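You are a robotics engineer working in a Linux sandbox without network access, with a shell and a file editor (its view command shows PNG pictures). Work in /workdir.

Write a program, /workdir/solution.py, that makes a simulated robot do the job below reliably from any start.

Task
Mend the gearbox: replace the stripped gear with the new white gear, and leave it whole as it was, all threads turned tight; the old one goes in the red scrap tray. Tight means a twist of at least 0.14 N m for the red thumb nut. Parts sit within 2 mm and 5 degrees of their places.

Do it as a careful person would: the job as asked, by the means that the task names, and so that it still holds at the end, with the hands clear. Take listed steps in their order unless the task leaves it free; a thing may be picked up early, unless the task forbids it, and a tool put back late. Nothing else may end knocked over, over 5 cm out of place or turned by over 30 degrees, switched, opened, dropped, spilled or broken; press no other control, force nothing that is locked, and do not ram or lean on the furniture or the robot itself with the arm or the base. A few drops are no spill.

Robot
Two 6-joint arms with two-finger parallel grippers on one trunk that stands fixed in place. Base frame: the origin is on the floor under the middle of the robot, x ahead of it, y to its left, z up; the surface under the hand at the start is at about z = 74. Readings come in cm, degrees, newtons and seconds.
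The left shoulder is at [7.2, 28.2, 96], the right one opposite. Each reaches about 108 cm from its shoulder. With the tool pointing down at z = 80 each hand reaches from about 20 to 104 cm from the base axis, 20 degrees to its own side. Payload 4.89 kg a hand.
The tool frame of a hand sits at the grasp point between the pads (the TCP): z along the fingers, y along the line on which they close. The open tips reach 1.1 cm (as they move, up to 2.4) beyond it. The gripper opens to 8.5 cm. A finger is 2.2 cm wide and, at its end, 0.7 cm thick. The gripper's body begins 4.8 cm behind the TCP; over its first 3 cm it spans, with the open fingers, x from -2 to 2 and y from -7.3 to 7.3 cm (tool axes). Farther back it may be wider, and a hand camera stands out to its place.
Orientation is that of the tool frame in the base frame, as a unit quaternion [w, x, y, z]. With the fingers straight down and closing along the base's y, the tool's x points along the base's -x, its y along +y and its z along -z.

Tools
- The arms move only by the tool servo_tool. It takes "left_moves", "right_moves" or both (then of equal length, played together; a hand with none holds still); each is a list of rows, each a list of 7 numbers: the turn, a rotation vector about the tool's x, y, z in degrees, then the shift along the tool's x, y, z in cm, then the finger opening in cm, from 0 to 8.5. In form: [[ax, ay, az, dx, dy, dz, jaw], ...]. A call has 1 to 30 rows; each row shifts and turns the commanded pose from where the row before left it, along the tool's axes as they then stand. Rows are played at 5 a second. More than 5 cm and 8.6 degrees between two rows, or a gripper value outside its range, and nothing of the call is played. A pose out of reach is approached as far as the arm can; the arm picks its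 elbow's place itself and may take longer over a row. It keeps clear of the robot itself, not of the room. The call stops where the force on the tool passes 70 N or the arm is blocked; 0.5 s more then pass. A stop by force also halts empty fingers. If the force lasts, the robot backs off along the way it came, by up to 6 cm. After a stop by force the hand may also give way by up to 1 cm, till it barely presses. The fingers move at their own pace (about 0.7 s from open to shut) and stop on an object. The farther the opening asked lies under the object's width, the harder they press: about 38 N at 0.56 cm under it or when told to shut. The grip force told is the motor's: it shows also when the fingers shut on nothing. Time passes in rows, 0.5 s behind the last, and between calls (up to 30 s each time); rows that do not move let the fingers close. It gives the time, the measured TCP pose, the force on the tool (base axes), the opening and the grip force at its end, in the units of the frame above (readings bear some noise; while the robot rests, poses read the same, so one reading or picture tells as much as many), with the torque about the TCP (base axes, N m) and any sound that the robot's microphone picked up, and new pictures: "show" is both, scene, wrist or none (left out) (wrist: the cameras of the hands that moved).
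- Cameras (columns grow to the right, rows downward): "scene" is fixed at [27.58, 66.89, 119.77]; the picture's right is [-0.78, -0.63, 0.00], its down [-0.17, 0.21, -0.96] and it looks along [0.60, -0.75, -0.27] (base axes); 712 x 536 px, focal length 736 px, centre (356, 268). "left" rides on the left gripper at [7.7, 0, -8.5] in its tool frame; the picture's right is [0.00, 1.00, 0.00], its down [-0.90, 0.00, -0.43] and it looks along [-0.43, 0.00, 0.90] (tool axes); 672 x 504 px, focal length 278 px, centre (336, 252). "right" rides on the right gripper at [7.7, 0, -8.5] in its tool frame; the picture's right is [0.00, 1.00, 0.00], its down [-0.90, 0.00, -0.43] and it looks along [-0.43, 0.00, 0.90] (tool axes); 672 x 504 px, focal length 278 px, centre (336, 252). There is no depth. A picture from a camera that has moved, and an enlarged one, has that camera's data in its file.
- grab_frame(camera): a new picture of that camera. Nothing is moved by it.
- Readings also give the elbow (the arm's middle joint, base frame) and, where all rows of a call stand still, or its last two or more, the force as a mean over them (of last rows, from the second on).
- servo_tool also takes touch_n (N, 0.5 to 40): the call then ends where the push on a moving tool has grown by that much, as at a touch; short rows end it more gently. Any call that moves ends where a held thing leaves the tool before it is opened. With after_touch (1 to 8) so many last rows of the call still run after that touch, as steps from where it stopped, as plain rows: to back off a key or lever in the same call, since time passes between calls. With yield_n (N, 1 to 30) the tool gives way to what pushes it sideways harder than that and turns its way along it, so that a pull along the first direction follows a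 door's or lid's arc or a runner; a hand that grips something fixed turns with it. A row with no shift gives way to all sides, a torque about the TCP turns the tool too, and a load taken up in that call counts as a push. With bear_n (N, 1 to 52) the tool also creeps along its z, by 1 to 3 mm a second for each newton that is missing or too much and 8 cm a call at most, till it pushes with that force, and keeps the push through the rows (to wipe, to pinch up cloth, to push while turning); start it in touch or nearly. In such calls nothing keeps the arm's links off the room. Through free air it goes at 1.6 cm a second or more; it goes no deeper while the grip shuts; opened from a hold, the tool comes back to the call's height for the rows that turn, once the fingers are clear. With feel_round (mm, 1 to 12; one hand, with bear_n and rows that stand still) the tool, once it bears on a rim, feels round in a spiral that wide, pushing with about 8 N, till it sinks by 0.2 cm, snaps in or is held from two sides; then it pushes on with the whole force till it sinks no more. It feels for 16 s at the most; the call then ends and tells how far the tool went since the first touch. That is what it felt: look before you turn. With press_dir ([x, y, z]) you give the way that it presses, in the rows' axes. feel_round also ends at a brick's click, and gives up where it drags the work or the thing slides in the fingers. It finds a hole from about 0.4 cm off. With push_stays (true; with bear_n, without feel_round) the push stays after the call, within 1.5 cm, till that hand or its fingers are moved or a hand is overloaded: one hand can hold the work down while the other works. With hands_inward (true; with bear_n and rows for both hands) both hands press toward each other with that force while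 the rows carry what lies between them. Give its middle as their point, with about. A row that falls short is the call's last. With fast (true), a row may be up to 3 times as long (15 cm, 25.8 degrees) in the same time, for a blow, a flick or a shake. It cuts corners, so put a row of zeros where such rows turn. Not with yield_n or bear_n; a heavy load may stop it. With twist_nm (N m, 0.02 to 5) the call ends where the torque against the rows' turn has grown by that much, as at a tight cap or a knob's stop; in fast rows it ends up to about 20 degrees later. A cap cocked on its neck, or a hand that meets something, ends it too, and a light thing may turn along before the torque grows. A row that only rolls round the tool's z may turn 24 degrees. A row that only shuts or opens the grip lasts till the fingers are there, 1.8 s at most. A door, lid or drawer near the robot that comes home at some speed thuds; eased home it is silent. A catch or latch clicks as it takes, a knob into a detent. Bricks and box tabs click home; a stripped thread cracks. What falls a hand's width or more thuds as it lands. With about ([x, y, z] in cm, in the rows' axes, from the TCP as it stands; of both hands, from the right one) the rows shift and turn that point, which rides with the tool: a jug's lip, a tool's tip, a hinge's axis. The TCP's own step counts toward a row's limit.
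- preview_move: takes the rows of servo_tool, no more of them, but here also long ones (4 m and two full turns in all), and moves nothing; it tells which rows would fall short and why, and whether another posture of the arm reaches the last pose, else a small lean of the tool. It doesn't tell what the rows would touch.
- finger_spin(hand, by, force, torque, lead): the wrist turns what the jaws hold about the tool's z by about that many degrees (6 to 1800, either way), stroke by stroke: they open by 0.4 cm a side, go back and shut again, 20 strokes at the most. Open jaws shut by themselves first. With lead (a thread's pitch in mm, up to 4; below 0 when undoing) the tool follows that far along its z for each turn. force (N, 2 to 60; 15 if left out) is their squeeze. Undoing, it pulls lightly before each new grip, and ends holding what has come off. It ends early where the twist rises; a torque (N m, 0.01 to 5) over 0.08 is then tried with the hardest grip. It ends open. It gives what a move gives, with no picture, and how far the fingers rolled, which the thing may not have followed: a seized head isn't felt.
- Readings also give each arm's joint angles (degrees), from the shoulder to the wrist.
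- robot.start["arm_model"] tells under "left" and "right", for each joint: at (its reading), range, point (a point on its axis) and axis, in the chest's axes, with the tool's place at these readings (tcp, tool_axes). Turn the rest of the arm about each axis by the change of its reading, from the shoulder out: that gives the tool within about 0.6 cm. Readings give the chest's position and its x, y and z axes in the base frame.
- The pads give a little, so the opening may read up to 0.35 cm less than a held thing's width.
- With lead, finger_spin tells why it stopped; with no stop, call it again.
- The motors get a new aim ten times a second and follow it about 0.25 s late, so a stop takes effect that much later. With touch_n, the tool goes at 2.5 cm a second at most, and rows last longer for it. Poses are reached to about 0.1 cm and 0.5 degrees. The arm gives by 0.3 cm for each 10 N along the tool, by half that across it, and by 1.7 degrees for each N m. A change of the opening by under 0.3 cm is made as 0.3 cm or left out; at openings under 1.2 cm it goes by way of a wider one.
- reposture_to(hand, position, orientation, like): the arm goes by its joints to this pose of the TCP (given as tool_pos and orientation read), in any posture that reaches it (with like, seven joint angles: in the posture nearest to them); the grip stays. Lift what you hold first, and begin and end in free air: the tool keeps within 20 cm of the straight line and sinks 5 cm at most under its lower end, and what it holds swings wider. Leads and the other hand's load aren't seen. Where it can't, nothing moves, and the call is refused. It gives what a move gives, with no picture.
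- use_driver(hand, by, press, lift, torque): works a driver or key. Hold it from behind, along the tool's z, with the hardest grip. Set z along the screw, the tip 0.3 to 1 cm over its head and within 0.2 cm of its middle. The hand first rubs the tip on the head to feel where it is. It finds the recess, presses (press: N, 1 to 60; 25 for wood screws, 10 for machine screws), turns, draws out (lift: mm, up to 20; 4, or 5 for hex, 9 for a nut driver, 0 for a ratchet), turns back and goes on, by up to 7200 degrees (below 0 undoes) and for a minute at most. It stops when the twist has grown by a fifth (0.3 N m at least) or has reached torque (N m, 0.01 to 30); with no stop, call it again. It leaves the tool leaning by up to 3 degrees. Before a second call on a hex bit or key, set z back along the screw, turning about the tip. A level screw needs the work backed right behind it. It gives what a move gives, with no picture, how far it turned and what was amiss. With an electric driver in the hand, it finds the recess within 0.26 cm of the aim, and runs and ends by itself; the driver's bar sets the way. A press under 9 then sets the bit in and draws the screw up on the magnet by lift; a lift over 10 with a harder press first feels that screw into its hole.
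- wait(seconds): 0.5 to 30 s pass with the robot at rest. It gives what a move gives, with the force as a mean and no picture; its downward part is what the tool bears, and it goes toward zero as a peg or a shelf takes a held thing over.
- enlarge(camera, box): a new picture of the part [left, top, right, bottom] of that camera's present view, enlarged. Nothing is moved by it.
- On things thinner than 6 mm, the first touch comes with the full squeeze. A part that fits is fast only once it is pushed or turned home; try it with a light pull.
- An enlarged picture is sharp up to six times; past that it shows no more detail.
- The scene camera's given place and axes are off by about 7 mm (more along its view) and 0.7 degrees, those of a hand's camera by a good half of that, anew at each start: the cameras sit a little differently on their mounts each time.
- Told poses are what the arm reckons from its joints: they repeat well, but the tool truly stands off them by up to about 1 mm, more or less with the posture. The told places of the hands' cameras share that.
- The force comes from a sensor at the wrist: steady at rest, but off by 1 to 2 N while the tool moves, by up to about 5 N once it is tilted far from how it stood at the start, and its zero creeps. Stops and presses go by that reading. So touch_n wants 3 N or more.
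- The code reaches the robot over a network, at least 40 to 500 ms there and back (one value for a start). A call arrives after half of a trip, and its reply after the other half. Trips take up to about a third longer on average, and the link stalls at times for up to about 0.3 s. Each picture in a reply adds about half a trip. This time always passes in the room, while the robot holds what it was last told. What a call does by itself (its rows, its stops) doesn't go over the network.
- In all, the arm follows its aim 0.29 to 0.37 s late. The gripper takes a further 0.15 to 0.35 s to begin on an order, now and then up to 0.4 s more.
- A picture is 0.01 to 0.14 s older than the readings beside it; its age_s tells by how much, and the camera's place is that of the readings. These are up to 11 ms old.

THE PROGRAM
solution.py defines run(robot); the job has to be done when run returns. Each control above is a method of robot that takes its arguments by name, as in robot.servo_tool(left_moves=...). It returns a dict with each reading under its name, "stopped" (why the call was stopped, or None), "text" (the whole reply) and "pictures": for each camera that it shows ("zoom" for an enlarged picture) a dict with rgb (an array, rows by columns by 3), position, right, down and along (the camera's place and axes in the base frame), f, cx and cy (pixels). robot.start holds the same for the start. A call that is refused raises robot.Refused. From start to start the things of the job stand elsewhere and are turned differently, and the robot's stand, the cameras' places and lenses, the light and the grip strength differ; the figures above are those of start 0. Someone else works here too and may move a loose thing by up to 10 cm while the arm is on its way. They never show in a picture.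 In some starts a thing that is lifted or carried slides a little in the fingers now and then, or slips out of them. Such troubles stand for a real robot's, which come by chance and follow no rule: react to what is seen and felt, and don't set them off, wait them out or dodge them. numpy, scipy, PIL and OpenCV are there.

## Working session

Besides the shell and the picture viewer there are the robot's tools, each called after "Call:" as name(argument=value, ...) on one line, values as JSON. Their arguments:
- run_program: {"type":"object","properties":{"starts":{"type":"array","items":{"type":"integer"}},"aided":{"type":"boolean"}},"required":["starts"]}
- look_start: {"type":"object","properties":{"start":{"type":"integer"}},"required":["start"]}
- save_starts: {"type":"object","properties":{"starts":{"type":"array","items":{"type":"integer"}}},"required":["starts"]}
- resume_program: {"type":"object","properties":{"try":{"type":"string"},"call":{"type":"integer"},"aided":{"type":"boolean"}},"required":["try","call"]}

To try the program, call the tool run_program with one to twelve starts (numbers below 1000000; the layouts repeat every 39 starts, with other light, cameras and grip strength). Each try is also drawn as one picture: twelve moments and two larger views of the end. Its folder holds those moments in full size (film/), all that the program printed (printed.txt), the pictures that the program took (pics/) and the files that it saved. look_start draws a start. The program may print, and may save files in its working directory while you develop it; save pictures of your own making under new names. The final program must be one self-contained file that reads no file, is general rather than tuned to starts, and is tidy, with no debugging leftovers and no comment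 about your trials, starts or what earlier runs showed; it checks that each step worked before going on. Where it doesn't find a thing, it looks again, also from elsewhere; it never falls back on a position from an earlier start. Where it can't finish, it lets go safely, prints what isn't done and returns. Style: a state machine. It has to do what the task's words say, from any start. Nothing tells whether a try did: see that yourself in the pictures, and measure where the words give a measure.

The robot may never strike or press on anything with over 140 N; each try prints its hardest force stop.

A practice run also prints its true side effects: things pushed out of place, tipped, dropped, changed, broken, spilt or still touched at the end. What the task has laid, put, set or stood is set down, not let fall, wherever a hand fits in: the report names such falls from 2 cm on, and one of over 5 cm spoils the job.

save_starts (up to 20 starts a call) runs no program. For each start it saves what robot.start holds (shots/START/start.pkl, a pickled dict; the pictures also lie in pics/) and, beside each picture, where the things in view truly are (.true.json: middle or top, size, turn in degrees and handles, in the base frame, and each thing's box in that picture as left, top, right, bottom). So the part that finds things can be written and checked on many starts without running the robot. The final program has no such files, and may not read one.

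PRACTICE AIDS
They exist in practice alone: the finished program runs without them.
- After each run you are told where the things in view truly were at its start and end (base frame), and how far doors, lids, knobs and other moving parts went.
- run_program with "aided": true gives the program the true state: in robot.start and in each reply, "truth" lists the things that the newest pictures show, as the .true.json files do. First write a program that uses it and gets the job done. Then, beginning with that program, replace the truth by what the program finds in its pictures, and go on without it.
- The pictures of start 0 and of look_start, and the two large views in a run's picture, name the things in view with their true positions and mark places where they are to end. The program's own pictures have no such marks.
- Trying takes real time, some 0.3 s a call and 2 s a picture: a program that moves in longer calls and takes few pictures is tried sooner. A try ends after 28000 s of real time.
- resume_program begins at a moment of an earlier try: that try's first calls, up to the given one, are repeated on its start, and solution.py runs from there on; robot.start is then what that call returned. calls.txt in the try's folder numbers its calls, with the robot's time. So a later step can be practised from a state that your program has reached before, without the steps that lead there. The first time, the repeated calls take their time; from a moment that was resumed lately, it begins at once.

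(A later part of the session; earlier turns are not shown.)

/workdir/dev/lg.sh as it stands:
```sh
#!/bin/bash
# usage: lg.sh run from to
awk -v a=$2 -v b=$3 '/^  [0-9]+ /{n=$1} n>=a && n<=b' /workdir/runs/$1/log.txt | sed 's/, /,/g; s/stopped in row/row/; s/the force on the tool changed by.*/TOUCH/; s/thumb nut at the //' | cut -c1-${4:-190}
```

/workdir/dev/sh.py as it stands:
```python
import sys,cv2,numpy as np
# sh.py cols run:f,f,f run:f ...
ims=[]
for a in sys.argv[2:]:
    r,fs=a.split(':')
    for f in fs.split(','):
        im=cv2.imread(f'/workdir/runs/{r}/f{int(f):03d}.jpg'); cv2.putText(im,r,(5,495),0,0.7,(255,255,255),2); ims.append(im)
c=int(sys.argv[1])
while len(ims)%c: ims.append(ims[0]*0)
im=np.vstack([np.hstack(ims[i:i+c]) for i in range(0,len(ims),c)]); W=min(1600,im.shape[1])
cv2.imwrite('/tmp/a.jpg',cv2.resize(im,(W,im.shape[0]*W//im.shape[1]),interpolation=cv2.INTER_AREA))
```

Call:
run_program(starts=[78,82,83,84,86,87,90,91,93,94,95,96], aided=true)

```text
start 78: the program ran to its end; ended at 1217 s after 495 calls; force stops 0; side effects: gb stripped was dropped, not set down; picture: runs/019_start78/film.png
truly, at the start (base frame, cm): gearbox cover middle [80.5, 3.9, 84.2], turned -90.0 degrees; white gear middle [71.6, -9.6, 76.0], turned -30.0 degrees; green gear middle [80.5, 3.0, 82.2], turned -90.0 degrees; yellow output gear middle [80.5, -0.3, 84.1], turned -90.0 degrees; red thumb nut middle [80.5, 12.0, 84.6], turned -90.0 degrees; red thumb nut middle [80.5, -4.2, 84.6], turned -90.0 degrees; stripped gear middle [80.5, 6.4, 81.3], turned -90.0 degrees; red scrap tray top [87.5, -17.5, 75.6], turned -90.0 degrees; gearbox bed middle [80.5, 3.9, 80.2], turned -90.0 degrees; red scrap tray middle [87.5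, -17.5, 76.3], turned -90.0 degrees
truly, at the end (base frame, cm): gearbox cover middle [80.4, 3.9, 84.2], turned -90.0 degrees; white gear middle [80.5, 6.4, 81.3], turned -36.0 degrees; green gear middle [80.5, 3.0, 82.2], turned 94.0 degrees; yellow output gear middle [80.5, -0.3, 84.1], turned -83.0 degrees; red thumb nut middle [80.5, 12.0, 84.6], turned -115.0 degrees; red thumb nut middle [80.5, -4.2, 84.6], turned 15.0 degrees; stripped gear middle [87.3, -17.6, 76.4], turned -95.0 degrees; red scrap tray top [87.5, -17.5, 75.6], turned -90.0 degrees
[123] DROP cover park
[125] park: the cover left the fingers
[138] DROP cover park
[140] park: the cover left the fingers
[154] DROP cover park
[156] park: the cover left the fingers
[226] DROP stripped  scrap
[228] scrap: the stripped gear left the fingers
[255] DROP white gea lift
[257] lift: the white gear left the fingers
[422] The thumb nut at the motor end is tight at 0.32 N m.
[491] The thumb nut at the output end is tight at 0.25 N m.
[495] The gearbox is mended, and the stripped gear lies in the scrap tray.
calls 495 sim 1216.6 real 2554

start 82: the program ran to its end; ended at 1179 s after 454 calls; force stops 0; side effects: gb stripped was dropped, not set down; picture: runs/019_start82/film.png
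truly, at the start (base frame, cm): gearbox cover middle [75.5, -1.1, 84.2], turned -90.0 degrees; white gear middle [69.5, -21.3, 76.0], turned -135.0 degrees; green gear middle [75.5, -2.0, 82.2], turned -90.0 degrees; yellow output gear middle [75.5, -5.3, 84.1], turned -90.0 degrees; red thumb nut middle [75.5, 7.0, 84.6], turned -90.0 degrees; red thumb nut middle [75.5, -9.2, 84.6], turned -90.0 degrees; stripped gear middle [75.5, 1.4, 81.3], turned -90.0 degrees; red scrap tray top [82.5, -22.5, 75.6], turned -90.0 degrees; red scrap tray middle [82.5, -22.5, 76.3], turned -90.0 degrees; gearbox bed middle [75.5, -1.1, 80.2], turned -90.0 degrees; red shop rag middle [74.7, -51.4, 75.9], its own corners [[72.0, -51.1, 74.1], [67.8, -47.6, 77.1], [68.8, -53.9, 77.4], [84.9, -59.3, 74.1]], 26% lying open
truly, at the end (base frame, cm): gearbox cover middle [75.5, -1.0, 84.2], turned -90.0 degrees; white gear middle [75.5, 1.4, 81.3], turned -69.0 degrees; green gear middle [75.5, -2.0, 82.2], turned 80.0 degrees; yellow output gear middle [75.5, -5.3, 84.1], turned -96.0 degrees; red thumb nut middle [75.5, 7.0, 84.6], turned -20.0 degrees; red thumb nut middle [75.5, -9.2, 84.6], turned -60.0 degrees; stripped gear middle [82.3, -22.7, 76.4], turned -99.0 degrees; red scrap tray top [82.5, -22.5, 75.6], turned -90.0 degrees
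[140] DROP yellow ge park
[142] park: the yellow gear left the fingers
[191] DROP stripped  scrap
[193] scrap: the stripped gear left the fingers
[266] DROP yellow ge lift
[268] lift: the yellow gear left the fingers
[377] The thumb nut at the motor end is tight at 0.24 N m.
[450] The thumb nut at the output end is tight at 0.32 N m.
[454] The gearbox is mended, and the stripped gear lies in the scrap tray.
calls 454 sim 1179.2 real 2238

start 83: the program ran to its end; ended at 1126 s after 472 calls; force stops 0; side effects: none; picture: runs/019_start83/film.png
truly, at the start (base frame, cm): gearbox cover middle [75.5, 3.9, 84.2], turned -90.0 degrees; white gear middle [64.7, -19.3, 75.5], turned 131.0 degrees; green gear middle [75.5, 3.0, 82.2], turned -90.0 degrees; yellow output gear middle [75.5, -0.3, 84.1], turned -90.0 degrees; red thumb nut middle [75.5, 12.0, 84.6], turned -90.0 degrees; red thumb nut middle [75.5, -4.2, 84.6], turned -90.0 degrees; stripped gear middle [75.5, 6.4, 81.3], turned -90.0 degrees; red scrap tray top [82.5, -17.5, 75.6], turned -90.0 degrees; gearbox bed middle [75.5, 3.9, 80.2], turned -90.0 degrees
truly, at the end (base frame, cm): gearbox cover middle [75.6, 3.9, 84.2], turned -90.0 degrees; white gear middle [75.5, 6.3, 81.3], turned 134.0 degrees; green gear middle [75.5, 3.0, 82.2], turned 95.0 degrees; yellow output gear middle [75.5, -0.3, 84.1], turned -105.0 degrees; red thumb nut middle [75.5, 12.0, 84.6], turned -116.0 degrees; red thumb nut middle [75.5, -4.2, 84.6], turned -74.0 degrees; stripped gear middle [82.4, -17.2, 76.4], turned -89.0 degrees; red scrap tray top [82.5, -17.5, 75.6], turned -90.0 degrees
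[141] DROP yellow ge park
[143] park: the yellow gear left the fingers
[175] DROP green gea park
[177] park: the green gear left the fingers
[371] The thumb nut at the motor end is tight at 0.33 N m.
[378] DROP thumb nut lift
[380] lift: the thumb nut at the output end left the fingers
[390] DROP thumb nut lift
[392] lift: the thumb nut at the output end left the fingers
[409] DROP thumb nut insert
[411] insert: the thumb nut at the output end left the fingers
[468] The thumb nut at the output end is tight at 0.27 N m.
[472] The gearbox is mended, and the stripped gear lies in the scrap tray.
calls 472 sim 1125.8 real 2289

start 84: the program ran to its end; ended at 1342 s after 511 calls; force stops 0; side effects: none; picture: runs/019_start84/film.png
truly, at the start (base frame, cm): gearbox cover middle [85.5, 3.9, 84.2], turned -90.0 degrees; white gear middle [78.7, -18.4, 76.0], turned -116.0 degrees; green gear middle [85.5, 3.0, 82.2], turned -90.0 degrees; yellow output gear middle [85.5, -0.3, 84.1], turned -90.0 degrees; red thumb nut middle [85.5, 12.0, 84.6], turned -90.0 degrees; red thumb nut middle [85.5, -4.2, 84.6], turned -90.0 degrees; stripped gear middle [85.5, 6.4, 81.3], turned -90.0 degrees; red scrap tray top [91.1, -14.2, 75.6], turned -180.0 degrees
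truly, at the end (base frame, cm): gearbox cover middle [85.6, 4.0, 84.2], turned -90.0 degrees; white gear middle [85.5, 6.4, 81.3], turned -170.0 degrees; green gear middle [85.5, 3.0, 82.2], turned 86.0 degrees; yellow output gear middle [85.5, -0.3, 84.1], turned -102.0 degrees; red thumb nut middle [85.5, 12.0, 84.6], turned -19.0 degrees; red thumb nut middle [85.5, -4.2, 84.6], turned 9.0 degrees; stripped gear middle [91.0, -14.2, 76.4], turned 104.0 degrees; red scrap tray top [91.1, -14.2, 75.6], turned 180.0 degrees
[195] grasp: the fingers did not close on the stripped gear
[246] DROP white gea park
[248] park: the white gear left the fingers
[257] DROP white gea lift
[259] lift: the white gear left the fingers
[381] DROP thumb nut insert
[383] insert: the thumb nut at the motor end left the fingers
[444] The thumb nut at the motor end is tight at 0.27 N m.
[507] The thumb nut at the output end is tight at 0.30 N m.
[511] The gearbox is mended, and the stripped gear lies in the scrap tray.
calls 511 sim 1341.9 real 2694

start 86: the program ran to its end; ended at 1387 s after 558 calls; force stops 0; side effects: none; picture: runs/019_start86/film.png
truly, at the start (base frame, cm): gearbox cover middle [85.5, -1.1, 84.2], turned -90.0 degrees; white gear middle [77.0, -18.0, 76.0], turned -66.0 degrees; green gear middle [85.5, -2.0, 82.2], turned -90.0 degrees; yellow output gear middle [85.5, -5.3, 84.1], turned -90.0 degrees; red thumb nut middle [85.5, 7.0, 84.6], turned -90.0 degrees; red thumb nut middle [85.5, -9.2, 84.6], turned -90.0 degrees; stripped gear middle [85.5, 1.4, 81.3], turned -90.0 degrees; red scrap tray top [88.9, -20.0, 75.6], turned -141.0 degrees
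truly, at the end (base frame, cm): gearbox cover middle [85.5, -1.1, 84.2], turned -90.0 degrees; white gear middle [85.5, 1.3, 81.3], turned 112.0 degrees; green gear middle [85.5, -2.0, 82.2], turned -179.0 degrees; yellow output gear middle [85.5, -5.3, 84.1], turned 157.0 degrees; red thumb nut middle [85.5, 7.0, 84.6], turned -107.0 degrees; red thumb nut middle [85.5, -9.2, 84.6], turned -19.0 degrees; stripped gear middle [88.9, -20.0, 76.4], turned -80.0 degrees; red scrap tray top [88.9, -20.0, 75.6], turned -141.0 degrees
[104] DROP thumb nut park
[106] park: the thumb nut at the output end left the fingers
[134] lift: the cover left the fingers
[166] DROP yellow ge park
[168] park: the yellow gear left the fingers
[324] DROP yellow ge insert
[326] insert: the yellow gear left the fingers
[455] The thumb nut at the motor end is tight at 0.27 N m.
[463] DROP thumb nut lift
[465] lift: the thumb nut at the output end left the fingers
[554] The thumb nut at the output end is tight at 0.30 N m.
[558] The gearbox is mended, and the stripped gear lies in the scrap tray.
calls 558 sim 1386.7 real 2686

start 87: the program ran to its end; ended at 1189 s after 471 calls; force stops 0; side effects: none; picture: runs/019_start87/film.png
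truly, at the start (base frame, cm): gearbox cover middle [75.5, 3.9, 84.2], turned -90.0 degrees; white gear middle [64.8, -18.0, 75.6], turned -164.0 degrees; green gear middle [75.5, 3.0, 82.2], turned -90.0 degrees; yellow output gear middle [75.5, -0.3, 84.1], turned -90.0 degrees; red thumb nut middle [75.5, 12.0, 84.6], turned -90.0 degrees; red thumb nut middle [75.5, -4.2, 84.6], turned -90.0 degrees; stripped gear middle [75.5, 6.4, 81.3], turned -90.0 degrees; red scrap tray top [82.5, -17.5, 75.6], turned -90.0 degrees; gearbox bed middle [75.5, 3.9, 80.2], turned -90.0 degrees; red scrap tray middle [82.5, -17.5, 76.3], turned -90.0 degrees
truly, at the end (base frame, cm): gearbox cover middle [75.5, 3.9, 84.2], turned -90.0 degrees; white gear middle [75.5, 6.4, 81.3], turned -167.0 degrees; green gear middle [75.5, 3.0, 82.2], turned 117.0 degrees; yellow output gear middle [75.5, -0.3, 84.1], turned -87.0 degrees; red thumb nut middle [75.5, 12.0, 84.6], turned 154.0 degrees; red thumb nut middle [75.5, -4.2, 84.6], turned 133.0 degrees; stripped gear middle [82.5, -17.4, 76.4], turned -86.0 degrees; red scrap tray top [82.5, -17.5, 75.6], turned -90.0 degrees
[122] DROP cover park
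[124] park: the cover left the fingers
[196] DROP stripped  scrap
[198] scrap: the stripped gear left the fingers
[243] approach: the green gear was not seen where it had been
[255] DROP green gea insert
[257] insert: the green gear left the fingers
[389] The thumb nut at the motor end is tight at 0.31 N m.
[398] DROP thumb nut insert
[400] insert: the thumb nut at the output end left the fingers
[466] The thumb nut at the output end is tight at 0.24 N m.
[471] The gearbox is mended, and the stripped gear lies in the scrap tray.
calls 471 sim 1189.2 real 2298

start 90: the program ran to its end; ended at 1046 s after 438 calls; force stops 0; side effects: none; picture: runs/019_start90/film.png
truly, at the start (base frame, cm): gearbox cover middle [75.5, -1.1, 84.2], turned -90.0 degrees; white gear middle [72.4, -23.7, 76.0], turned -177.0 degrees; green gear middle [75.5, -2.0, 82.2], turned -90.0 degrees; yellow output gear middle [75.5, -5.3, 84.1], turned -90.0 degrees; red thumb nut middle [75.5, 7.0, 84.6], turned -90.0 degrees; red thumb nut middle [75.5, -9.2, 84.6], turned -90.0 degrees; stripped gear middle [75.5, 1.4, 81.3], turned -90.0 degrees; red scrap tray top [82.5, -22.5, 75.6], turned -90.0 degrees; gearbox bed middle [75.5, -1.1, 80.2], turned -90.0 degrees; red scrap tray middle [82.5, -22.5, 76.3], turned -90.0 degrees
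truly, at the end (base frame, cm): gearbox cover middle [75.6, -1.1, 84.2], turned -90.0 degrees; white gear middle [75.6, 1.3, 81.3], turned 179.0 degrees; green gear middle [75.6, -2.0, 82.2], turned -168.0 degrees; yellow output gear middle [75.5, -5.3, 84.1], turned -93.0 degrees; red thumb nut middle [75.6, 7.0, 84.6], turned -10.0 degrees; red thumb nut middle [75.5, -9.2, 84.6], turned -45.0 degrees; stripped gear middle [82.5, -22.5, 76.4], turned -90.0 degrees; red scrap tray top [82.5, -22.5, 75.6], turned -90.0 degrees
[198] DROP white gea insert
[200] insert: the white gear left the fingers
[218] DROP green gea insert
[220] insert: the green gear left the fingers
[231] DROP green gea insert
[233] insert: the green gear left the fingers
[262] grasp: the fingers did not close on the yellow gear
[370] The thumb nut at the motor end is tight at 0.25 N m.
[434] The thumb nut at the output end is tight at 0.24 N m.
[438] The gearbox is mended, and the stripped gear lies in the scrap tray.
calls 438 sim 1045.7 real 2103

start 91: the program ran to its end; ended at 1578 s after 555 calls; force stops 0; side effects: none; picture: runs/019_start91/film.png
truly, at the start (base frame, cm): gearbox cover middle [75.5, 3.9, 84.2], turned -90.0 degrees; white gear middle [65.1, -16.3, 75.6], turned -101.0 degrees; green gear middle [75.5, 3.0, 82.2], turned -90.0 degrees; yellow output gear middle [75.5, -0.3, 84.1], turned -90.0 degrees; red thumb nut middle [75.5, 12.0, 84.6], turned -90.0 degrees; red thumb nut middle [75.5, -4.2, 84.6], turned -90.0 degrees; stripped gear middle [75.5, 6.4, 81.3], turned -90.0 degrees; red scrap tray top [82.5, -17.5, 75.6], turned -90.0 degrees; gearbox bed middle [75.5, 3.9, 80.2], turned -90.0 degrees
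truly, at the end (base frame, cm): gearbox cover middle [75.6, 3.9, 84.2], turned -90.0 degrees; white gear middle [75.5, 6.4, 81.3], turned -101.0 degrees; green gear middle [75.5, 3.0, 82.2], turned 107.0 degrees; yellow output gear middle [75.5, -0.3, 84.1], turned -20.0 degrees; red thumb nut middle [75.5, -4.2, 84.6], turned -79.0 degrees; red thumb nut middle [75.5, 12.0, 84.6], turned -53.0 degrees; stripped gear middle [82.5, -17.4, 76.4], turned -89.0 degrees; red scrap tray top [82.5, -17.5, 75.6], turned -90.0 degrees
[69] DROP thumb nut park
[71] park: the thumb nut at the motor end left the fingers
[155] DROP cover park
[157] park: the cover left the fingers
[213] DROP yellow ge park
[215] park: the yellow gear left the fingers
[224] DROP yellow ge lift
[226] lift: the yellow gear left the fingers
[258] park: the green gear left the fingers
[322] approach: the green gear was not seen where it had been
[387] approach: the thumb nut at the motor end was not seen where it had been
[399] DROP thumb nut insert
[401] insert: the thumb nut at the motor end left the fingers
[471] The thumb nut at the motor end is tight at 0.29 N m.
[475] approach: the thumb nut at the output end was not seen where it had been
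[551] The thumb nut at the output end is tight at 0.24 N m.
[555] The gearbox is mended, and the stripped gear lies in the scrap tray.
calls 555 sim 1577.5 real 2874

start 93: the program ran to its end; ended at 1159 s after 466 calls; force stops 0; side effects: gb stripped was dropped, not set down; picture: runs/019_start93/film.png
truly, at the start (base frame, cm): gearbox cover middle [75.5, 3.9, 84.2], turned -90.0 degrees; white gear middle [68.5, -12.6, 76.0], turned 111.0 degrees; green gear middle [75.5, 3.0, 82.2], turned -90.0 degrees; yellow output gear middle [75.5, -0.3, 84.1], turned -90.0 degrees; red thumb nut middle [75.5, 12.0, 84.6], turned -90.0 degrees; red thumb nut middle [75.5, -4.2, 84.6], turned -90.0 degrees; stripped gear middle [75.5, 6.4, 81.3], turned -90.0 degrees; red scrap tray top [82.5, -17.5, 75.6], turned -90.0 degrees; red scrap tray middle [82.5, -17.5, 76.3], turned -90.0 degrees; gearbox bed middle [75.5, 3.9, 80.2], turned -90.0 degrees; red shop rag middle [74.7, -46.4, 75.9], its own corners [[72.0, -46.1, 74.1], [67.8, -42.6, 77.1], [68.8, -48.9, 77.4], [84.9, -54.3, 74.1]], 26% lying open
truly, at the end (base frame, cm): gearbox cover middle [75.5, 4.0, 84.2], turned -90.0 degrees; white gear middle [75.5, 6.4, 81.3], turned -36.0 degrees; green gear middle [75.5, 3.1, 82.2], turned 92.0 degrees; yellow output gear middle [75.5, -0.3, 84.1], turned -92.0 degrees; red thumb nut middle [75.5, 12.0, 84.6], turned -106.0 degrees; red thumb nut middle [75.5, -4.2, 84.6], turned -55.0 degrees; stripped gear middle [82.4, -17.5, 76.4], turned -102.0 degrees; red scrap tray top [82.5, -17.5, 75.6], turned -90.0 degrees
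[103] DROP thumb nut park
[105] park: the thumb nut at the output end left the fingers
[137] park: the cover left the fingers
[205] DROP stripped  scrap
[207] scrap: the stripped gear left the fingers
[216] DROP stripped  lift
[218] lift: the stripped gear left the fingers
[395] The thumb nut at the motor end is tight at 0.29 N m.
[461] The thumb nut at the output end is tight at 0.28 N m.
[466] The gearbox is mended, and the stripped gear lies in the scrap tray.
calls 466 sim 1159.0 real 2236

start 94: the program ran to its end; ended at 1240 s after 479 calls; force stops 0; side effects: none; picture: runs/019_start94/film.png
truly, at the start (base frame, cm): gearbox cover middle [70.5, -1.1, 84.2], turned -90.0 degrees; white gear middle [67.7, -27.6, 76.0], turned 177.0 degrees; green gear middle [70.5, -2.0, 82.2], turned -90.0 degrees; yellow output gear middle [70.5, -5.3, 84.1], turned -90.0 degrees; red thumb nut middle [70.5, 7.0, 84.6], turned -90.0 degrees; red thumb nut middle [70.5, -9.2, 84.6], turned -90.0 degrees; stripped gear middle [70.5, 1.4, 81.3], turned -90.0 degrees; red scrap tray top [77.5, -22.5, 75.6], turned -90.0 degrees; red scrap tray middle [77.5, -22.5, 76.3], turned -90.0 degrees; gearbox bed middle [70.5, -1.1, 80.2], turned -90.0 degrees; red shop rag middle [69.8, -51.4, 75.9], its own corners [[67.1, -51.0, 74.1], [62.9, -47.6, 77.1], [63.8, -53.9, 77.4], [79.9, -59.3, 74.1]], 26% lying open; gearbox board middle [77.5, -1.0, 75.1], turned -90.0 degrees; blue shop rag middle [89.4, -49.9, 75.6], its own corners [[97.2, -55.0, 75.3], [93.7, -45.2, 74.1], [80.6, -47.8, 74.2], [88.2, -61.1, 74.4]], 34% lying open
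truly, at the end (base frame, cm): gearbox cover middle [70.5, -1.0, 84.2], turned -90.0 degrees; white gear middle [70.5, 1.4, 81.3], turned 157.0 degrees; green gear middle [70.5, -1.9, 82.2], turned -159.0 degrees; yellow output gear middle [70.5, -5.3, 84.1], turned -97.0 degrees; red thumb nut middle [70.5, 7.0, 84.6], turned 167.0 degrees; red thumb nut middle [70.5, -9.2, 84.6], turned -81.0 degrees; stripped gear middle [77.4, -22.5, 76.4], turned -90.0 degrees; red scrap tray top [77.5, -22.5, 75.6], turned -90.0 degrees
[70] DROP thumb nut park
[72] park: the thumb nut at the motor end left the fingers
[211] DROP white gea insert
[213] insert: the white gear left the fingers
[250] DROP green gea lift
[252] lift: the green gear left the fingers
[264] DROP green gea insert
[266] insert: the green gear left the fingers
[297] DROP yellow ge insert
[299] insert: the yellow gear left the fingers
[406] The thumb nut at the motor end is tight at 0.24 N m.
[475] The thumb nut at the output end is tight at 0.26 N m.
[479] The gearbox is mended, and the stripped gear lies in the scrap tray.
calls 479 sim 1240.3 real 2387

start 95: the program ran to its end; ended at 1154 s after 475 calls; force stops 0; side effects: none; picture: runs/019_start95/film.png
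truly, at the start (base frame, cm): gearbox cover middle [70.5, -1.1, 84.2], turned -90.0 degrees; white gear middle [64.9, -24.6, 76.0], turned -42.0 degrees; green gear middle [70.5, -2.0, 82.2], turned -90.0 degrees; yellow output gear middle [70.5, -5.3, 84.1], turned -90.0 degrees; red thumb nut middle [70.5, 7.0, 84.6], turned -90.0 degrees; red thumb nut middle [70.5, -9.2, 84.6], turned -90.0 degrees; stripped gear middle [70.5, 1.4, 81.3], turned -90.0 degrees; red scrap tray top [77.5, -22.5, 75.6], turned -90.0 degrees; red scrap tray middle [77.5, -22.5, 76.3], turned -90.0 degrees; gearbox bed middle [70.5, -1.1, 80.2], turned -90.0 degrees; red shop rag middle [69.7, -51.4, 75.9], its own corners [[67.0, -51.1, 74.1], [62.8, -47.6, 77.1], [63.8, -53.9, 77.4], [79.9, -59.3, 74.1]], 26% lying open; gearbox board middle [77.5, -1.0, 75.1], turned -90.0 degrees
truly, at the end (base frame, cm): gearbox cover middle [70.5, -1.1, 84.2], turned -90.0 degrees; white gear middle [70.5, 1.3, 81.3], turned -35.0 degrees; green gear middle [70.5, -2.0, 82.2], turned 91.0 degrees; yellow output gear middle [70.5, -5.3, 84.1], turned -92.0 degrees; red thumb nut middle [70.5, 7.0, 84.6], turned -19.0 degrees; red thumb nut middle [70.5, -9.2, 84.6], turned -19.0 degrees; stripped gear middle [77.4, -22.4, 76.4], turned -90.0 degrees; red scrap tray top [77.5, -22.5, 75.6], turned -90.0 degrees
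[122] DROP cover park
[124] park: the cover left the fingers
[358] The thumb nut at the motor end is tight at 0.27 N m.
[365] DROP thumb nut lift
[367] lift: the thumb nut at the output end left the fingers
[375] approach: the thumb nut at the output end was not seen where it had been
[470] The thumb nut at the output end is tight at 0.26 N m.
[475] The gearbox is mended, and the stripped gear lies in the scrap tray.
calls 475 sim 1154.1 real 2249

start 96: the program ran to its end; ended at 1187 s after 400 calls; force stops 0; side effects: none; picture: runs/019_start96/film.png
truly, at the start (base frame, cm): gearbox cover middle [85.5, 3.9, 84.2], turned -90.0 degrees; white gear middle [78.8, -10.0, 76.0], turned 0.0 degrees; green gear middle [85.5, 3.1, 82.2], turned -90.0 degrees; yellow output gear middle [85.5, -0.3, 84.1], turned -90.0 degrees; red thumb nut middle [85.5, 12.0, 84.6], turned -90.0 degrees; red thumb nut middle [85.5, -4.2, 84.6], turned -90.0 degrees; stripped gear middle [85.5, 6.4, 81.3], turned -90.0 degrees; red scrap tray top [92.5, -17.5, 75.6], turned -90.0 degrees; red shop rag middle [84.7, -46.4, 75.9], its own corners [[82.1, -46.0, 74.1], [77.9, -42.6, 77.1], [78.8, -48.9, 77.4], [94.9, -54.3, 74.1]], 26% lying open; red scrap tray middle [92.5, -17.5, 76.3], turned -90.0 degrees
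truly, at the end (base frame, cm): gearbox cover middle [80.3, 4.9, 76.5], turned -90.0 degrees; white gear middle [85.5, 6.4, 81.3], turned 92.0 degrees; green gear middle [85.5, 3.1, 82.2], turned 91.0 degrees; yellow output gear middle [85.5, -0.3, 84.1], turned -92.0 degrees; red thumb nut middle [71.5, 12.0, 74.7], turned -154.0 degrees; red thumb nut middle [71.4, -4.0, 74.7], turned -34.0 degrees; stripped gear middle [92.4, -17.7, 76.4], turned -87.0 degrees; red scrap tray top [92.5, -17.5, 75.6], turned -90.0 degrees
[214] DROP white gea lift
[216] lift: the white gear left the fingers
[270] DROP yellow ge insert
[272] insert: the yellow gear left the fingers
[286] DROP cover lift
[288] lift: the cover left the fingers
[298] DROP cover lift
[300] lift: the cover left the fingers
[316] DROP cover insert
[318] insert: the cover left the fingers
[398] Not done: the cover to the seat; the thumb nut at the motor end to the seat; the thumb nut at the output end to the seat.
calls 400 sim 1186.4 real 2351
```

```bash
cd /workdir && cat dev/st.sh; for r in 78 82 93 87; do dev/st.sh 019_start$r | tr ' ' '\n' | tr '\n' ' ' | cut -c1-50 >/dev/null; grep -E '^== .* stripped' runs/019_start$r/log.txt | awk '{printf "%s%s ", $2, $6}'; echo; done; dev/lg.sh 019_start82 190 216 150 | grep -v '^==' 
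```

```text
#!/bin/bash
# compact state sequence
grep '^==\|^PRINT' /workdir/runs/$1/log.txt | grep -v measure_grip | sed 's/thumb nut at the //; s/ end//; s/ gear//' | awk '/^PRINT/{printf " !%s", $2; next} {k=$3" "$4; if(k!=p){printf "\n%s:", k; p=k}; n=$(NF-1); gsub(/[][]/,"",n); printf " %s%s", substr($2,1,5), n}'; echo
approach[214] grasp[220] lift[223] carry[225] measure_grip[225] scrap[226] locate[228] find[228] approach[230] grasp[233] lift[236] carry[238] measure_grip[238] scrap[239] check[246] 
approach[180] grasp[185] lift[188] carry[190] measure_grip[190] scrap[191] locate[193] find[193] approach[195] grasp[198] lift[201] carry[203] measure_grip[203] scrap[204] check[211] 
approach[193] grasp[199] lift[202] carry[204] measure_grip[204] scrap[205] locate[207] find[207] approach[209] grasp[212] lift[215] locate[218] find[218] approach[222] grasp[225] lift[228] carry[230] measure_grip[230] scrap[231] check[238] 
approach[183] grasp[189] lift[192] carry[194] measure_grip[194] scrap[195] locate[198] find[198] approach[200] grasp[204] lift[207] carry[209] measure_grip[209] scrap[210] check[217] 
  190 498.5 r n3 [75.58,1.38,90.39] y90.0 a[-0.2,-0.0] F [-0.35,-0.73,-0.01] Tz -0.05 o 2.03 45.9  
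    f069 r2.55 s0.80 v0.74 c1.00 [75.58,1.42,87.01] y90.2 a[-0.3,0.2] moved [-0.01,0.02,0.02] true stripped [0.02,-0.03,-0.06] -90.0 0
    f070 r2.55 s0.80 v0.74 c1.00 [75.58,1.42,87.01] y90.2 a[-0.3,0.2] moved [-0.01,0.02,0.02] true stripped [0.02,-0.03,-0.06] -90.0 0
    grip [0.04,0.01,-3.38] y-0.0 a[0.2,0.2]
PRINT DROP stripped  scrap
  192 502.9 r n7 [81.23,-18.81,90.4] y90.2 a[0.2,-0.2] F [0.1,-0.72,-0.07] Tz -0.02 o 5.04 0.0  
  193 504.8 r n1 [81.22,-18.8,90.4] y90.2 a[0.2,-0.2] F [0.17,-0.38,-0.19] Tz -0.02 o 0.0 24.3  
PRINT scrap: the stripped gear left the fingers
    f071 r2.55 s0.77 v1.00 c1.00 [81.21,-19.46,76.65] y90.9 a[-0.1,-21.1] moved [-0.36,0.95,0.97] true stripped [-0.01,-0.03,-0.14] -90.0 22
  196 522.1 r n9 [81.19,-22.42,89.82] y41.0 a[0.1,-21.1] F [-0.85,-0.36,0.02] Tz -0.08 o 3.08 0.1  
  197 523.9 r n4 [81.16,-22.46,84.43] y41.1 a[-0.0,-21.0] F [-0.03,-0.57,-0.07] Tz -0.04 o 3.08 0.1  
    f072 r2.55 s0.78 v1.00 c1.00 [81.19,-19.45,76.64] y-121.8 a[-0.0,-21.1] moved [-0.02,0.01,-0.02] true stripped [0.01,-0.04,-0.13] -90.0 22
    plan 0 2.05 [81.19,-20.68,79.75] y38.2 a[-0.0,-21.1]
  199 535.5 r n3 [81.19,-21.7,82.61] y38.3 a[0.1,-20.9] F [-0.3,-0.2,-0.07] Tz -0.08 o 3.08 0.0  
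  200 538.5 r n10 touch_n=6 [81.13,-20.64,79.75] y38.3 a[0.1,-20.9] F [-1.0,-0.5,-0.33] Tz -0.11 o 3.08 0.0  
  201 540.6 r n3 [81.13,-20.64,79.78] y38.3 a[0.1,-20.9] F [-1.19,-0.33,0.23] Tz -0.09 o 2.03 45.6  
  202 543.4 r n9 touch_n=4.5 [81.14,-21.36,81.62] y38.3 a[0.1,-20.9] F [-0.67,-1.1,-0.77] Tz -0.12 o 2.03 45.6  
  203 545.5 r n6 [81.12,-21.34,91.1] y38.3 a[0.1,-20.9] F [-0.36,-0.65,0.04] Tz -0.08 o 2.03 45.6  
    f073 r2.55 s0.74 v0.75 c1.00 [81.09,-20.07,87.95] y-121.7 a[0.7,-21.7] moved [-0.1,0.08,-0.0] true stripped [0.0,-0.01,-0.04] -90.0 22
    f074 r2.55 s0.74 v0.74 c1.00 [81.08,-20.07,87.96] y-121.7 a[0.9,-21.8] moved [-0.1,0.08,0.0] true stripped [0.01,-0.01,-0.04] -90.0 22
    grip [-0.0,0.04,-3.39] y-0.0 a[-0.0,-1.0]
  205 549.5 r n8 [82.36,-22.64,90.37] y30.3 a[-0.5,1.0] F [-0.91,-0.65,-0.42] Tz 0.0 o 2.03 45.7  
  206 551.4 r n5 [82.35,-22.65,82.91] y30.3 a[-0.5,0.9] F [-0.14,0.03,-0.52] Tz -0.03 o 2.03 45.9  
    f075 r7.1 s0.83 v0.74 c1.00 [82.54,-22.51,75.25] y90.0 a[-0.3,-0.2] moved [0.18,0.24,0.11] true red scra [-0.04,0.02,-0.05] -90.0 0
    f076 r7.1 s0.83 v0.74 c1.00 [82.54,-22.51,75.25] y90.0 a[-0.3,-0.2] moved [0.18,0.24,0.11] true red scra [-0.04,0.02,-0.05] -90.0 0
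    f077 r7.1 s0.61 v0.71 c1.00 [82.72,-22.69,74.1] y90.0 a[0.0,0.0] moved [-0.31,-0.43,0.0] true red scra [-0.22,0.19,1.1] -90.0 0
    f078 r7.1 s0.77 v0.74 c1.00 [82.52,-22.52,75.3] y90.0 a[0.0,0.0] moved [-0.0,0.0,0.0] true red scra [-0.02,0.02,-0.1] -90.0 0
  208 556.2 r n11 touch_n=5 [82.35,-22.65,79.42] y30.3 a[-0.5,0.9] F [-0.07,-0.41,-0.07] Tz -0.02 o 2.03 46.1  
  209 558.3 r n19 touch_n=4 [82.34,-22.65,79.06] y30.3 a[-0.5,1.0] F [0.2,0.4,1.1] Tz -0.02 o 2.03 45.4 row 6 (right hand): TOUCH
  210 559.9 r n1 [82.34,-22.66,79.06] y30.3 a[-0.5,1.0] F [0.21,0.31,0.2] Tz -0.03 o 3.08 0.0  
  211 562.0 r n6 [82.29,-22.59,84.07] y30.3 a[-0.5,1.0] F [-0.5,-0.48,-0.18] Tz -0.02 o 3.08 0.0  
    f079 r2.55 s0.80 v1.00 c1.00 [82.36,-22.7,75.67] y-157.7 a[0.0,0.1] moved [0.01,-0.02,0.01] true stripped [-0.06,-0.01,-0.12] -98.0 0
  213 572.4 r n4 [82.27,-22.58,89.52] y30.3 a[-0.5,1.0] F [-0.62,-0.46,-0.47] Tz -0.06 o 3.08 0.1  
  214 574.4 r n5 [69.33,-21.22,89.46] y31.2 a[-0.2,0.2] F [-1.13,-0.6,0.1] Tz -0.04 o 3.08 0.1  
  215 576.1 r n4 [69.37,-21.21,83.75] y31.2 a[-0.2,0.2] F [-0.06,-0.17,-0.22] Tz -0.02 o 3.08 0.0  
    f080 r2.55 s0.84 v1.00 c1.00 [69.52,-21.31,75.32] y-150.7 a[0.0,0.1] moved [0.14,-0.04,-0.01] true white ge [-0.02,0.0,-0.17] -135.0 0
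    plan 0 2.05 [69.52,-21.3,78.67] y29.3 a[0.0,0.1]
```

```bash
cd /workdir && dev/lg.sh 019_start96 318 350 150 | grep -v '^== \(locate\|find\)' | uniq -s 9 | head -60; dev/st.sh 019_start91 | cut -c1-260 | grep -n 'motor\|output'
```

```text
  318 858.0 l n1 [83.05,3.95,89.19] y-90.2 a[0.1,-0.2] F [0.57,-0.23,-0.15] Tz 0.02 o 0.0 36.1  
PRINT insert: the cover left the fingers
  319 859.9 l n5 [81.89,1.09,93.91] y-110.1 a[0.2,-0.0] F [-0.17,0.03,-0.16] Tz 0.0 o 8.53 0.1  
    f121 r9.6 s0.93 v0.97 c1.00 [79.91,4.83,77.27] y90.1 a[12.5,-0.0] FLIP moved [-0.03,0.04,-0.08] true gearbox  [-0.07,0.07,-0.04] -90.0 167
== approach cover seat [321] t=859.9
== drag cover seat [321] t=859.9
  322 880.6 l n7 [79.15,4.91,87.99] y-165.1 a[0.3,-0.2] F [0.13,0.01,-0.35] Tz 0.03 o 0.0 34.5  
  323 882.4 l n5 [79.2,4.9,81.18] y-165.1 a[-0.0,0.1] F [0.15,-0.31,-0.35] Tz 0.02 o 0.0 34.6  
  324 885.2 l n23 touch_n=5 [79.19,4.89,79.79] y-165.1 a[-0.0,0.1] F [0.3,0.4,0.7] Tz 0.03 o 0.0 34.9 row 10 (left hand): TOUCH
  325 890.0 l n20 bear_n=6 [76.01,5.25,79.13] y-165.1 a[0.1,0.2] F [-2.1,-1.7,3.7] Tz -0.01 o 0.0 34.9  
  326 892.1 l n6 [76.14,5.27,84.02] y-165.1 a[0.1,0.1] F [-0.97,0.31,-0.3] Tz -0.01 o 0.0 34.8  
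  327 893.8 l n4 [76.18,5.31,89.33] y-165.1 a[-0.0,0.1] F [-0.51,0.21,0.11] Tz -0.02 o 0.0 34.5  
  328 898.2 l n18 [75.98,8.03,93.94] y110.1 a[0.1,-0.1] F [-0.25,-0.09,-0.22] Tz 0.01 o 8.53 0.0  
    f122 r9.6 s0.94 v0.96 c1.00 [79.93,4.84,77.21] y93.1 a[11.4,0.3] FLIP moved [-0.09,-0.13,-0.13] true gearbox  [0.03,0.06,0.02] -90.0 167
== approach cover seat [330] t=898.2
== drag cover seat [330] t=898.2
  331 919.3 l n18 [79.28,4.99,87.96] y180.0 a[0.1,0.2] F [0.48,-1.03,-0.12] Tz 0.01 o 0.0 35.0  
  332 921.1 l n5 [79.29,4.98,81.11] y-179.9 a[0.1,0.2] F [-0.36,-0.62,-0.51] Tz 0.02 o 0.0 34.5  
  333 923.8 l n23 touch_n=5 [79.29,4.98,79.81] y-179.9 a[0.1,0.2] F [-0.4,0.0,0.5] Tz 0.02 o 0.0 34.7 row 10 (left hand): TOUCH
  334 928.7 l n20 bear_n=6 [76.16,5.28,79.16] y180.0 a[0.1,0.0] F [-1.2,-1.9,4.0] Tz -0.02 o 0.0 35.2  
  335 930.7 l n6 [76.21,5.38,84.0] y-179.9 a[0.1,-0.1] F [-0.62,-0.24,-0.47] Tz 0.01 o 0.0 34.3  
  336 932.4 l n4 [76.22,5.38,89.32] y-179.9 a[0.1,-0.1] F [-0.09,0.02,0.33] Tz 0.0 o 0.0 34.5  
  337 936.9 l n18 [75.96,8.06,93.95] y110.0 a[0.1,-0.1] F [-0.53,-0.3,-0.19] Tz 0.0 o 8.53 0.0  
    f123 r9.6 s0.95 v0.96 c1.00 [79.94,4.83,77.23] y92.0 a[11.9,0.2] FLIP moved [-0.06,-0.04,-0.11] true gearbox  [-0.0,0.07,0.0] -90.0 167
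== approach cover seat [339] t=936.9
== drag cover seat [339] t=936.9
  340 959.6 l n18 [79.34,4.94,87.97] y179.9 a[0.0,0.2] F [0.43,-0.08,-0.44] Tz 0.01 o 0.0 34.2  
  341 961.4 l n5 [79.27,4.96,81.19] y179.9 a[0.0,0.2] F [-0.69,-0.3,-0.45] Tz 0.01 o 0.0 34.3  
  342 964.2 l n23 touch_n=5 [79.28,4.95,79.79] y179.9 a[0.0,0.2] F [-0.9,-0.2,1.0] Tz 0.04 o 0.0 34.0 row 10 (left hand): TOUCH
  343 969.0 l n20 bear_n=6 [76.05,5.23,79.1] y179.8 a[0.1,-0.1] F [-0.6,-1.4,3.9] Tz -0.01 o 0.0 35.9  
  344 971.1 l n6 [76.23,5.31,84.02] y179.9 a[0.1,-0.2] F [-0.1,-0.35,-0.09] Tz 0.0 o 0.0 33.9  
  345 972.8 l n4 [76.2,5.33,89.25] y179.9 a[0.1,-0.2] F [-0.83,-0.24,-0.55] Tz -0.01 o 0.0 34.1  
  346 976.2 l n13 [80.02,5.26,93.94] y0.0 a[-0.2,0.0] F [-0.91,-0.13,0.07] Tz -0.01 o 8.53 0.1  
    f124 r9.6 s0.89 v1.00 c1.00 [79.97,4.84,77.28] y88.9 a[13.1,-0.2] FLIP moved [-0.03,-0.02,0.01] true gearbox  [-0.04,0.07,-0.05] -90.0 167
== approach cover seat [348] t=976.2
== drag cover seat [348] t=976.2
  349 992.4 l n4 [79.39,4.98,87.98] y-0.0 a[0.1,-0.1] F [-0.63,-0.66,-0.44] Tz 0.01 o 0.0 34.8  
  350 994.2 l n5 [79.35,5.04,81.23] y-0.0 a[0.1,-0.1] F [-0.63,-0.22,-0.4] Tz 0.01 o 0.0 35.4  
2:motor table: find_0 calib4 surve39 find41 find43 appro45 unscr48 lift66 carry68 park69 !DROP !park: locat71 find71 appro73 grasp76 lift79 carry81 park82 check90 appro91 grasp95 lift98 carry100 park101 check109
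3:output table: appro110 unscr115 lift133 carry135 park136 check143
12:motor seat: appro382 !approach: locat387 find387 appro389 grasp393 lift396 carry398 inser399 !DROP !insert: locat401 find401 appro404 grasp407 lift410 carry412 inser413 check421 tight423 torqu453 !The
13:output seat: appro471 !approach: locat475 find475 appro481 grasp484 lift487 carry489 inser490 check499 tight501 torqu531 !The
```

```bash
cd /workdir && dev/lg.sh 019_start91 383 392 170 | grep -v '^== \(locate\|find\)' | uniq -s 9;  dev/lg.sh 019_start91 473 483 170 | grep '^    f'; python dev/sh.py 2 019_start96:121,124
```

```text
  383 1124.7 r n15 [42.09,-32.99,108.1] y0.0 a[0.1,0.0] F [0.31,-0.68,-0.58] Tz -0.01 o 8.48 0.0  
  384 1127.7 l n10 [60.42,11.89,88.12] y-4.4 a[-0.1,-0.2] F [1.18,-1.9,0.34] Tz 0.0 o 3.04 0.1  
  385 1129.8 l n5 [60.45,11.86,81.75] y-4.4 a[-0.2,-0.2] F [0.63,-1.39,0.52] Tz -0.01 o 3.04 0.2  
    f139 r1.1 s0.00 v1.00 c0.00 [60.5,11.9,73.96] y25.6 a[-0.1,-0.1] moved [0.0,0.0,0.0] true red thum [-3.7,-0.2,0.04] 21.0 0
    f141 r1.1 s0.06 v1.00 c0.00 [59.41,11.52,73.61] y-5.0 a[-19.3,1.8] moved [-1.1,-0.39,-0.35] true red thum [-2.37,0.16,0.43] 21.0 0
PRINT approach: the motor end was not seen where it had been
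    f142 r1.1 s0.89 v1.00 c1.00 [56.76,11.65,73.94] y144.7 a[-0.2,-0.2] moved [0.0,-0.08,-0.44] true red thum [0.04,0.05,0.06] 21.0 0
== approach motor end seat [389] t=1129.8
  390 1144.8 l n5 [60.42,11.95,89.44] y-4.4 a[-0.2,-0.2] F [0.1,-1.15,0.79] Tz -0.01 o 3.04 0.0  
  391 1146.4 l n3 [56.68,11.65,89.45] y-5.3 a[-0.1,-0.2] F [-0.16,-1.73,0.83] Tz -0.01 o 3.04 0.1  
  392 1148.5 l n5 [56.69,11.63,81.76] y-5.3 a[-0.1,-0.2] F [0.48,-1.32,0.79] Tz 0.0 o 3.04 0.0  
    f143 r1.1 s0.87 v1.00 c1.00 [56.76,11.65,73.89] y144.7 a[-0.1,-0.0] moved [0.04,-0.01,-0.19] true red thum [0.04,0.05,0.11] 21.0 0
== grasp motor end seat [393] t=1148.5
    plan 0 2.05 [56.67,11.65,76.78] y-5.3 a[-0.1,-0.0]
    f159 r1.1 s0.00 v1.00 c0.00 [61.48,-4.11,74.02] y-119.4 a[0.2,-0.3] moved [0.0,0.0,0.0] true red thum [-4.78,15.81,-0.02] 50.0 0
    f160 r1.1 s0.00 v1.00 c0.00 [61.48,-4.11,74.02] y-119.4 a[0.2,-0.3] moved [0.0,0.0,0.0] true red thum [-4.78,15.81,-0.02] 50.0 0
    f161 r1.1 s0.00 v1.00 c0.00 [61.48,-4.11,74.02] y-119.4 a[0.2,-0.3] moved [0.0,0.0,0.0] true red thum [-4.78,15.81,-0.02] 50.0 0
    f162 r1.1 s0.90 v1.00 c1.00 [56.74,11.77,74.06] y-96.7 a[0.0,-0.4] moved [0.0,0.06,-0.2] true red thum [-0.04,-0.07,-0.06] 50.0 0
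    f163 r1.1 s0.86 v1.00 c1.00 [56.75,11.72,73.99] y173.4 a[0.0,-0.1] moved [0.02,-0.05,-0.07] true red thum [-0.05,-0.02,0.01] 50.0 0
```

View /tmp/a.jpg

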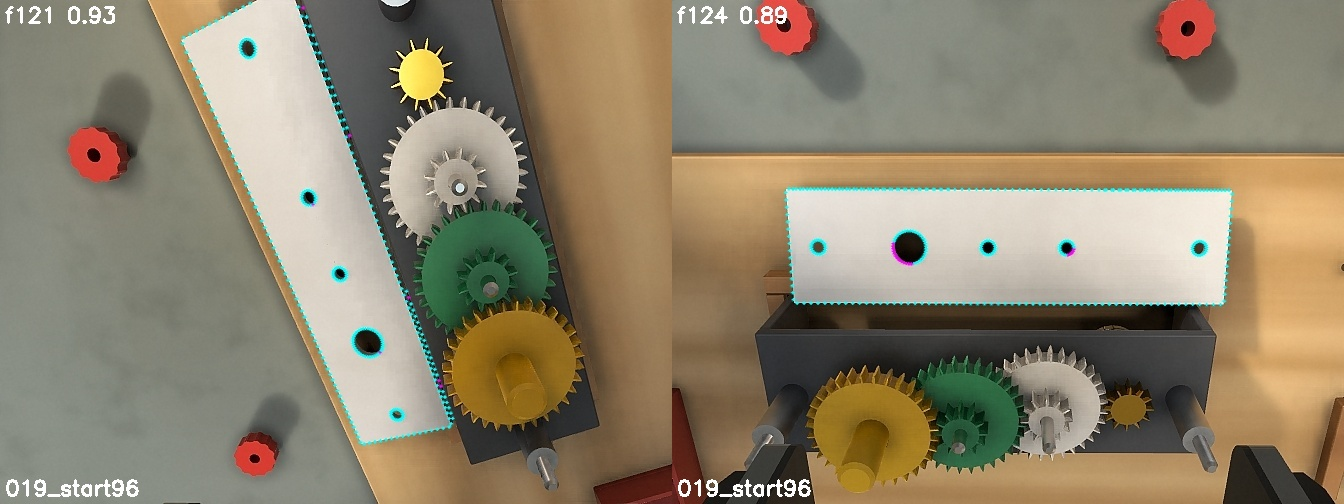

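```bash
cd /workdir && dev/lg.sh 019_start91 399 408 170 | grep -v '^== \(locate\|find\)' | uniq -s 9; dev/lg.sh 019_start91 140 144 170 | grep '^    f'; echo; dev/lg.sh 019_start84 188 204 170 | grep -v '^== \(locate\|find\)' | uniq -s 9; echo; dev/lg.sh 019_start90 256 266 170 | grep -v '^== \(locate\|find\)' | uniq -s 9
```

```text
  400 1172.7 l n5 [56.62,11.69,89.64] y49.3 a[-0.3,0.0] F [0.61,-0.86,0.28] Tz -0.01 o 5.04 0.1  {'heard': 'thud'}
  401 1174.5 l n1 [56.62,11.69,89.63] y49.3 a[-0.3,0.0] F [0.59,-0.77,0.29] Tz -0.02 o 0.0 32.8  
PRINT insert: the motor end left the fingers
  402 1178.0 l n12 [55.55,8.81,94.06] y-110.5 a[0.1,-0.2] F [-0.02,-1.79,0.39] Tz -0.01 o 8.52 0.0  
    f146 r1.1 s0.84 v1.00 c1.00 [56.42,-4.44,73.81] y70.3 a[-0.0,0.5] moved [-0.24,-0.61,-0.59] true red thum [0.08,0.13,0.19] 156.0 0
== approach motor end seat [404] t=1178.0
  405 1190.6 l n6 [56.26,-4.27,88.05] y-110.0 a[-0.2,0.3] F [0.28,-1.09,0.4] Tz 0.0 o 3.08 0.0  
  406 1192.7 l n5 [56.4,-4.21,81.82] y-110.0 a[0.2,0.5] F [-0.28,-1.33,0.66] Tz -0.01 o 3.08 0.1  
    f147 r1.1 s0.88 v1.00 c1.00 [56.43,-4.32,73.95] y70.0 a[0.1,0.1] moved [-0.02,-0.08,-0.13] true red thum [0.07,0.02,0.05] 156.0 0
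== grasp motor end seat [407] t=1192.7
    plan 0 2.05 [56.45,-4.26,76.78] y-110.0 a[0.1,0.1]
  408 1202.4 l n3 [56.46,-4.32,79.76] y-110.5 a[0.3,0.1] F [0.39,-1.26,0.83] Tz 0.0 o 3.08 0.1  
    f047 r1.1 s0.87 v1.00 c1.00 [61.48,-4.11,74.02] y-119.4 a[0.2,-0.3] moved [-0.02,0.01,0.03] true red thum [0.02,0.01,-0.02] 147.0 0

  188 477.5 l n13 [42.02,32.91,108.19] y0.0 a[0.2,0.0] F [-0.3,0.63,0.02] Tz 0.0 o 8.53 0.0  
  189 481.6 r n16 [67.43,17.93,88.2] y-0.2 a[-0.2,-0.1] F [-0.22,-0.1,0.8] Tz 0.01 o 3.08 0.0  
  190 483.2 r n4 [67.5,17.84,82.51] y-0.3 a[-0.2,-0.1] F [-0.3,-0.08,1.0] Tz 0.01 o 3.08 0.1  
    f070 r2.55 s0.85 v1.00 c1.00 [67.43,17.83,73.94] y176.8 a[0.3,0.1] moved [-0.11,0.01,-0.13] true stripped [0.06,-0.04,0.01] -90.0 0
== grasp stripped gear tray [191] t=483.2
    plan 0 2.05 [67.39,17.84,77.42] y-3.2 a[0.3,0.1]
  192 495.1 r n3 [67.36,17.92,80.5] y-3.3 a[0.2,0.2] F [0.0,-0.1,1.23] Tz 0.03 o 3.08 0.0  
  193 498.0 r n10 touch_n=6 [67.36,17.88,77.45] y-3.3 a[0.2,0.2] F [-0.7,-0.66,0.77] Tz 0.04 o 3.08 0.1  
  194 500.0 r n3 [67.36,17.88,77.46] y-3.3 a[0.2,0.2] F [-0.89,-0.67,0.75] Tz 0.05 o 0.0 34.2  
  195 501.4 r n1 [67.36,17.88,77.46] y-3.3 a[0.2,0.2] F [-0.88,-0.64,0.73] Tz 0.04 o 3.08 0.1  
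PRINT grasp: the fingers did not close on the stripped gear
  196 503.5 r n6 [67.39,17.89,89.44] y-3.3 a[0.2,0.2] F [-0.34,-0.64,0.64] Tz 0.0 o 3.08 0.0  
  197 507.5 r n16 [41.94,-32.99,107.97] y-0.3 a[-0.0,-0.1] F [-1.43,-0.94,0.7] Tz 0.01 o 8.53 0.1  
  198 511.4 l n14 [66.39,14.98,94.12] y-110.1 a[0.1,-0.2] F [0.75,0.21,0.23] Tz 0.01 o 8.53 0.1  
    f071 r2.55 s0.89 v1.00 c1.00 [72.32,25.6,73.98] y-145.5 a[0.2,-0.2] moved [-0.09,-0.03,-0.23] true stripped [0.08,-0.1,-0.03] -87.0 0
== approach stripped gear tray [200] t=511.4
  201 529.2 l n6 [72.35,25.56,88.12] y-105.3 a[0.0,-0.3] F [0.56,0.5,-0.41] Tz 0.01 o 3.0 0.1  
  202 530.8 l n4 [72.34,25.57,82.39] y-105.4 a[0.1,-0.2] F [0.71,0.33,0.0] Tz 0.01 o 3.0 0.0  
    f072 r2.55 s0.89 v1.00 c1.00 [72.37,25.53,74.0] y-145.4 a[0.1,-0.3] moved [0.06,-0.06,-0.06] true stripped [0.03,-0.02,-0.05] -87.0 0
== grasp stripped gear tray [203] t=530.8
    plan 0 2.05 [72.38,25.53,77.42] y-105.4 a[0.1,-0.3]
  204 541.0 l n3 [72.41,25.46,80.44] y-105.4 a[0.0,-0.3] F [0.43,0.72,0.26] Tz 0.01 o 3.0 0.2  

  256 617.4 r n6 [61.56,-2.25,89.2] y-89.6 a[0.0,-0.3] F [-1.02,0.04,-0.47] Tz 0.01 o 2.39 0.0  
  257 619.1 r n5 [61.59,-2.24,82.66] y-89.6 a[-0.2,0.1] F [-0.33,0.02,-0.47] Tz 0.02 o 2.39 0.1  
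    f102 r2.55 s0.84 v1.00 c1.00 [61.58,-2.18,74.02] y88.6 a[-0.2,-0.1] moved [-0.01,0.02,-0.02] true yellow o [0.02,-0.02,-0.02] -89.0 0
== grasp yellow gear seat [258] t=619.1
    plan 0 1.35 [61.57,-2.18,77.65] y-91.4 a[-0.2,-0.1]
  259 630.0 r n3 [61.62,-2.21,80.6] y-91.1 a[-0.4,0.1] F [0.09,0.11,-0.18] Tz 0.03 o 2.39 0.2  
  260 632.8 r n10 touch_n=6 [61.59,-2.24,77.58] y-91.1 a[-0.4,0.1] F [-0.52,-0.18,-0.03] Tz 0.01 o 2.39 0.0  
  261 634.7 r n3 [61.59,-2.24,77.58] y-91.1 a[-0.4,0.1] F [-0.64,-0.12,0.08] Tz 0.01 o 0.0 29.8  
  262 636.2 r n1 [61.59,-2.24,77.58] y-91.1 a[-0.4,0.1] F [-0.64,-0.15,0.1] Tz 0.01 o 2.39 0.0  
PRINT grasp: the fingers did not close on the yellow gear
    f103 r2.55 s0.85 v1.00 c1.00 [57.95,2.57,74.02] y41.9 a[-0.2,-0.1] moved [0.3,0.42,0.68] true yellow o [-0.04,0.03,-0.02] -89.0 0
== approach yellow gear seat [264] t=636.2
  265 650.4 r n6 [61.57,-2.23,89.32] y-91.1 a[-0.4,0.1] F [-0.12,-0.45,-0.13] Tz 0.0 o 2.39 0.1  
  266 652.0 r n4 [57.89,2.52,89.34] y-88.1 a[-0.2,0.1] F [-0.24,0.36,-0.28] Tz 0.01 o 2.39 0.0  
```

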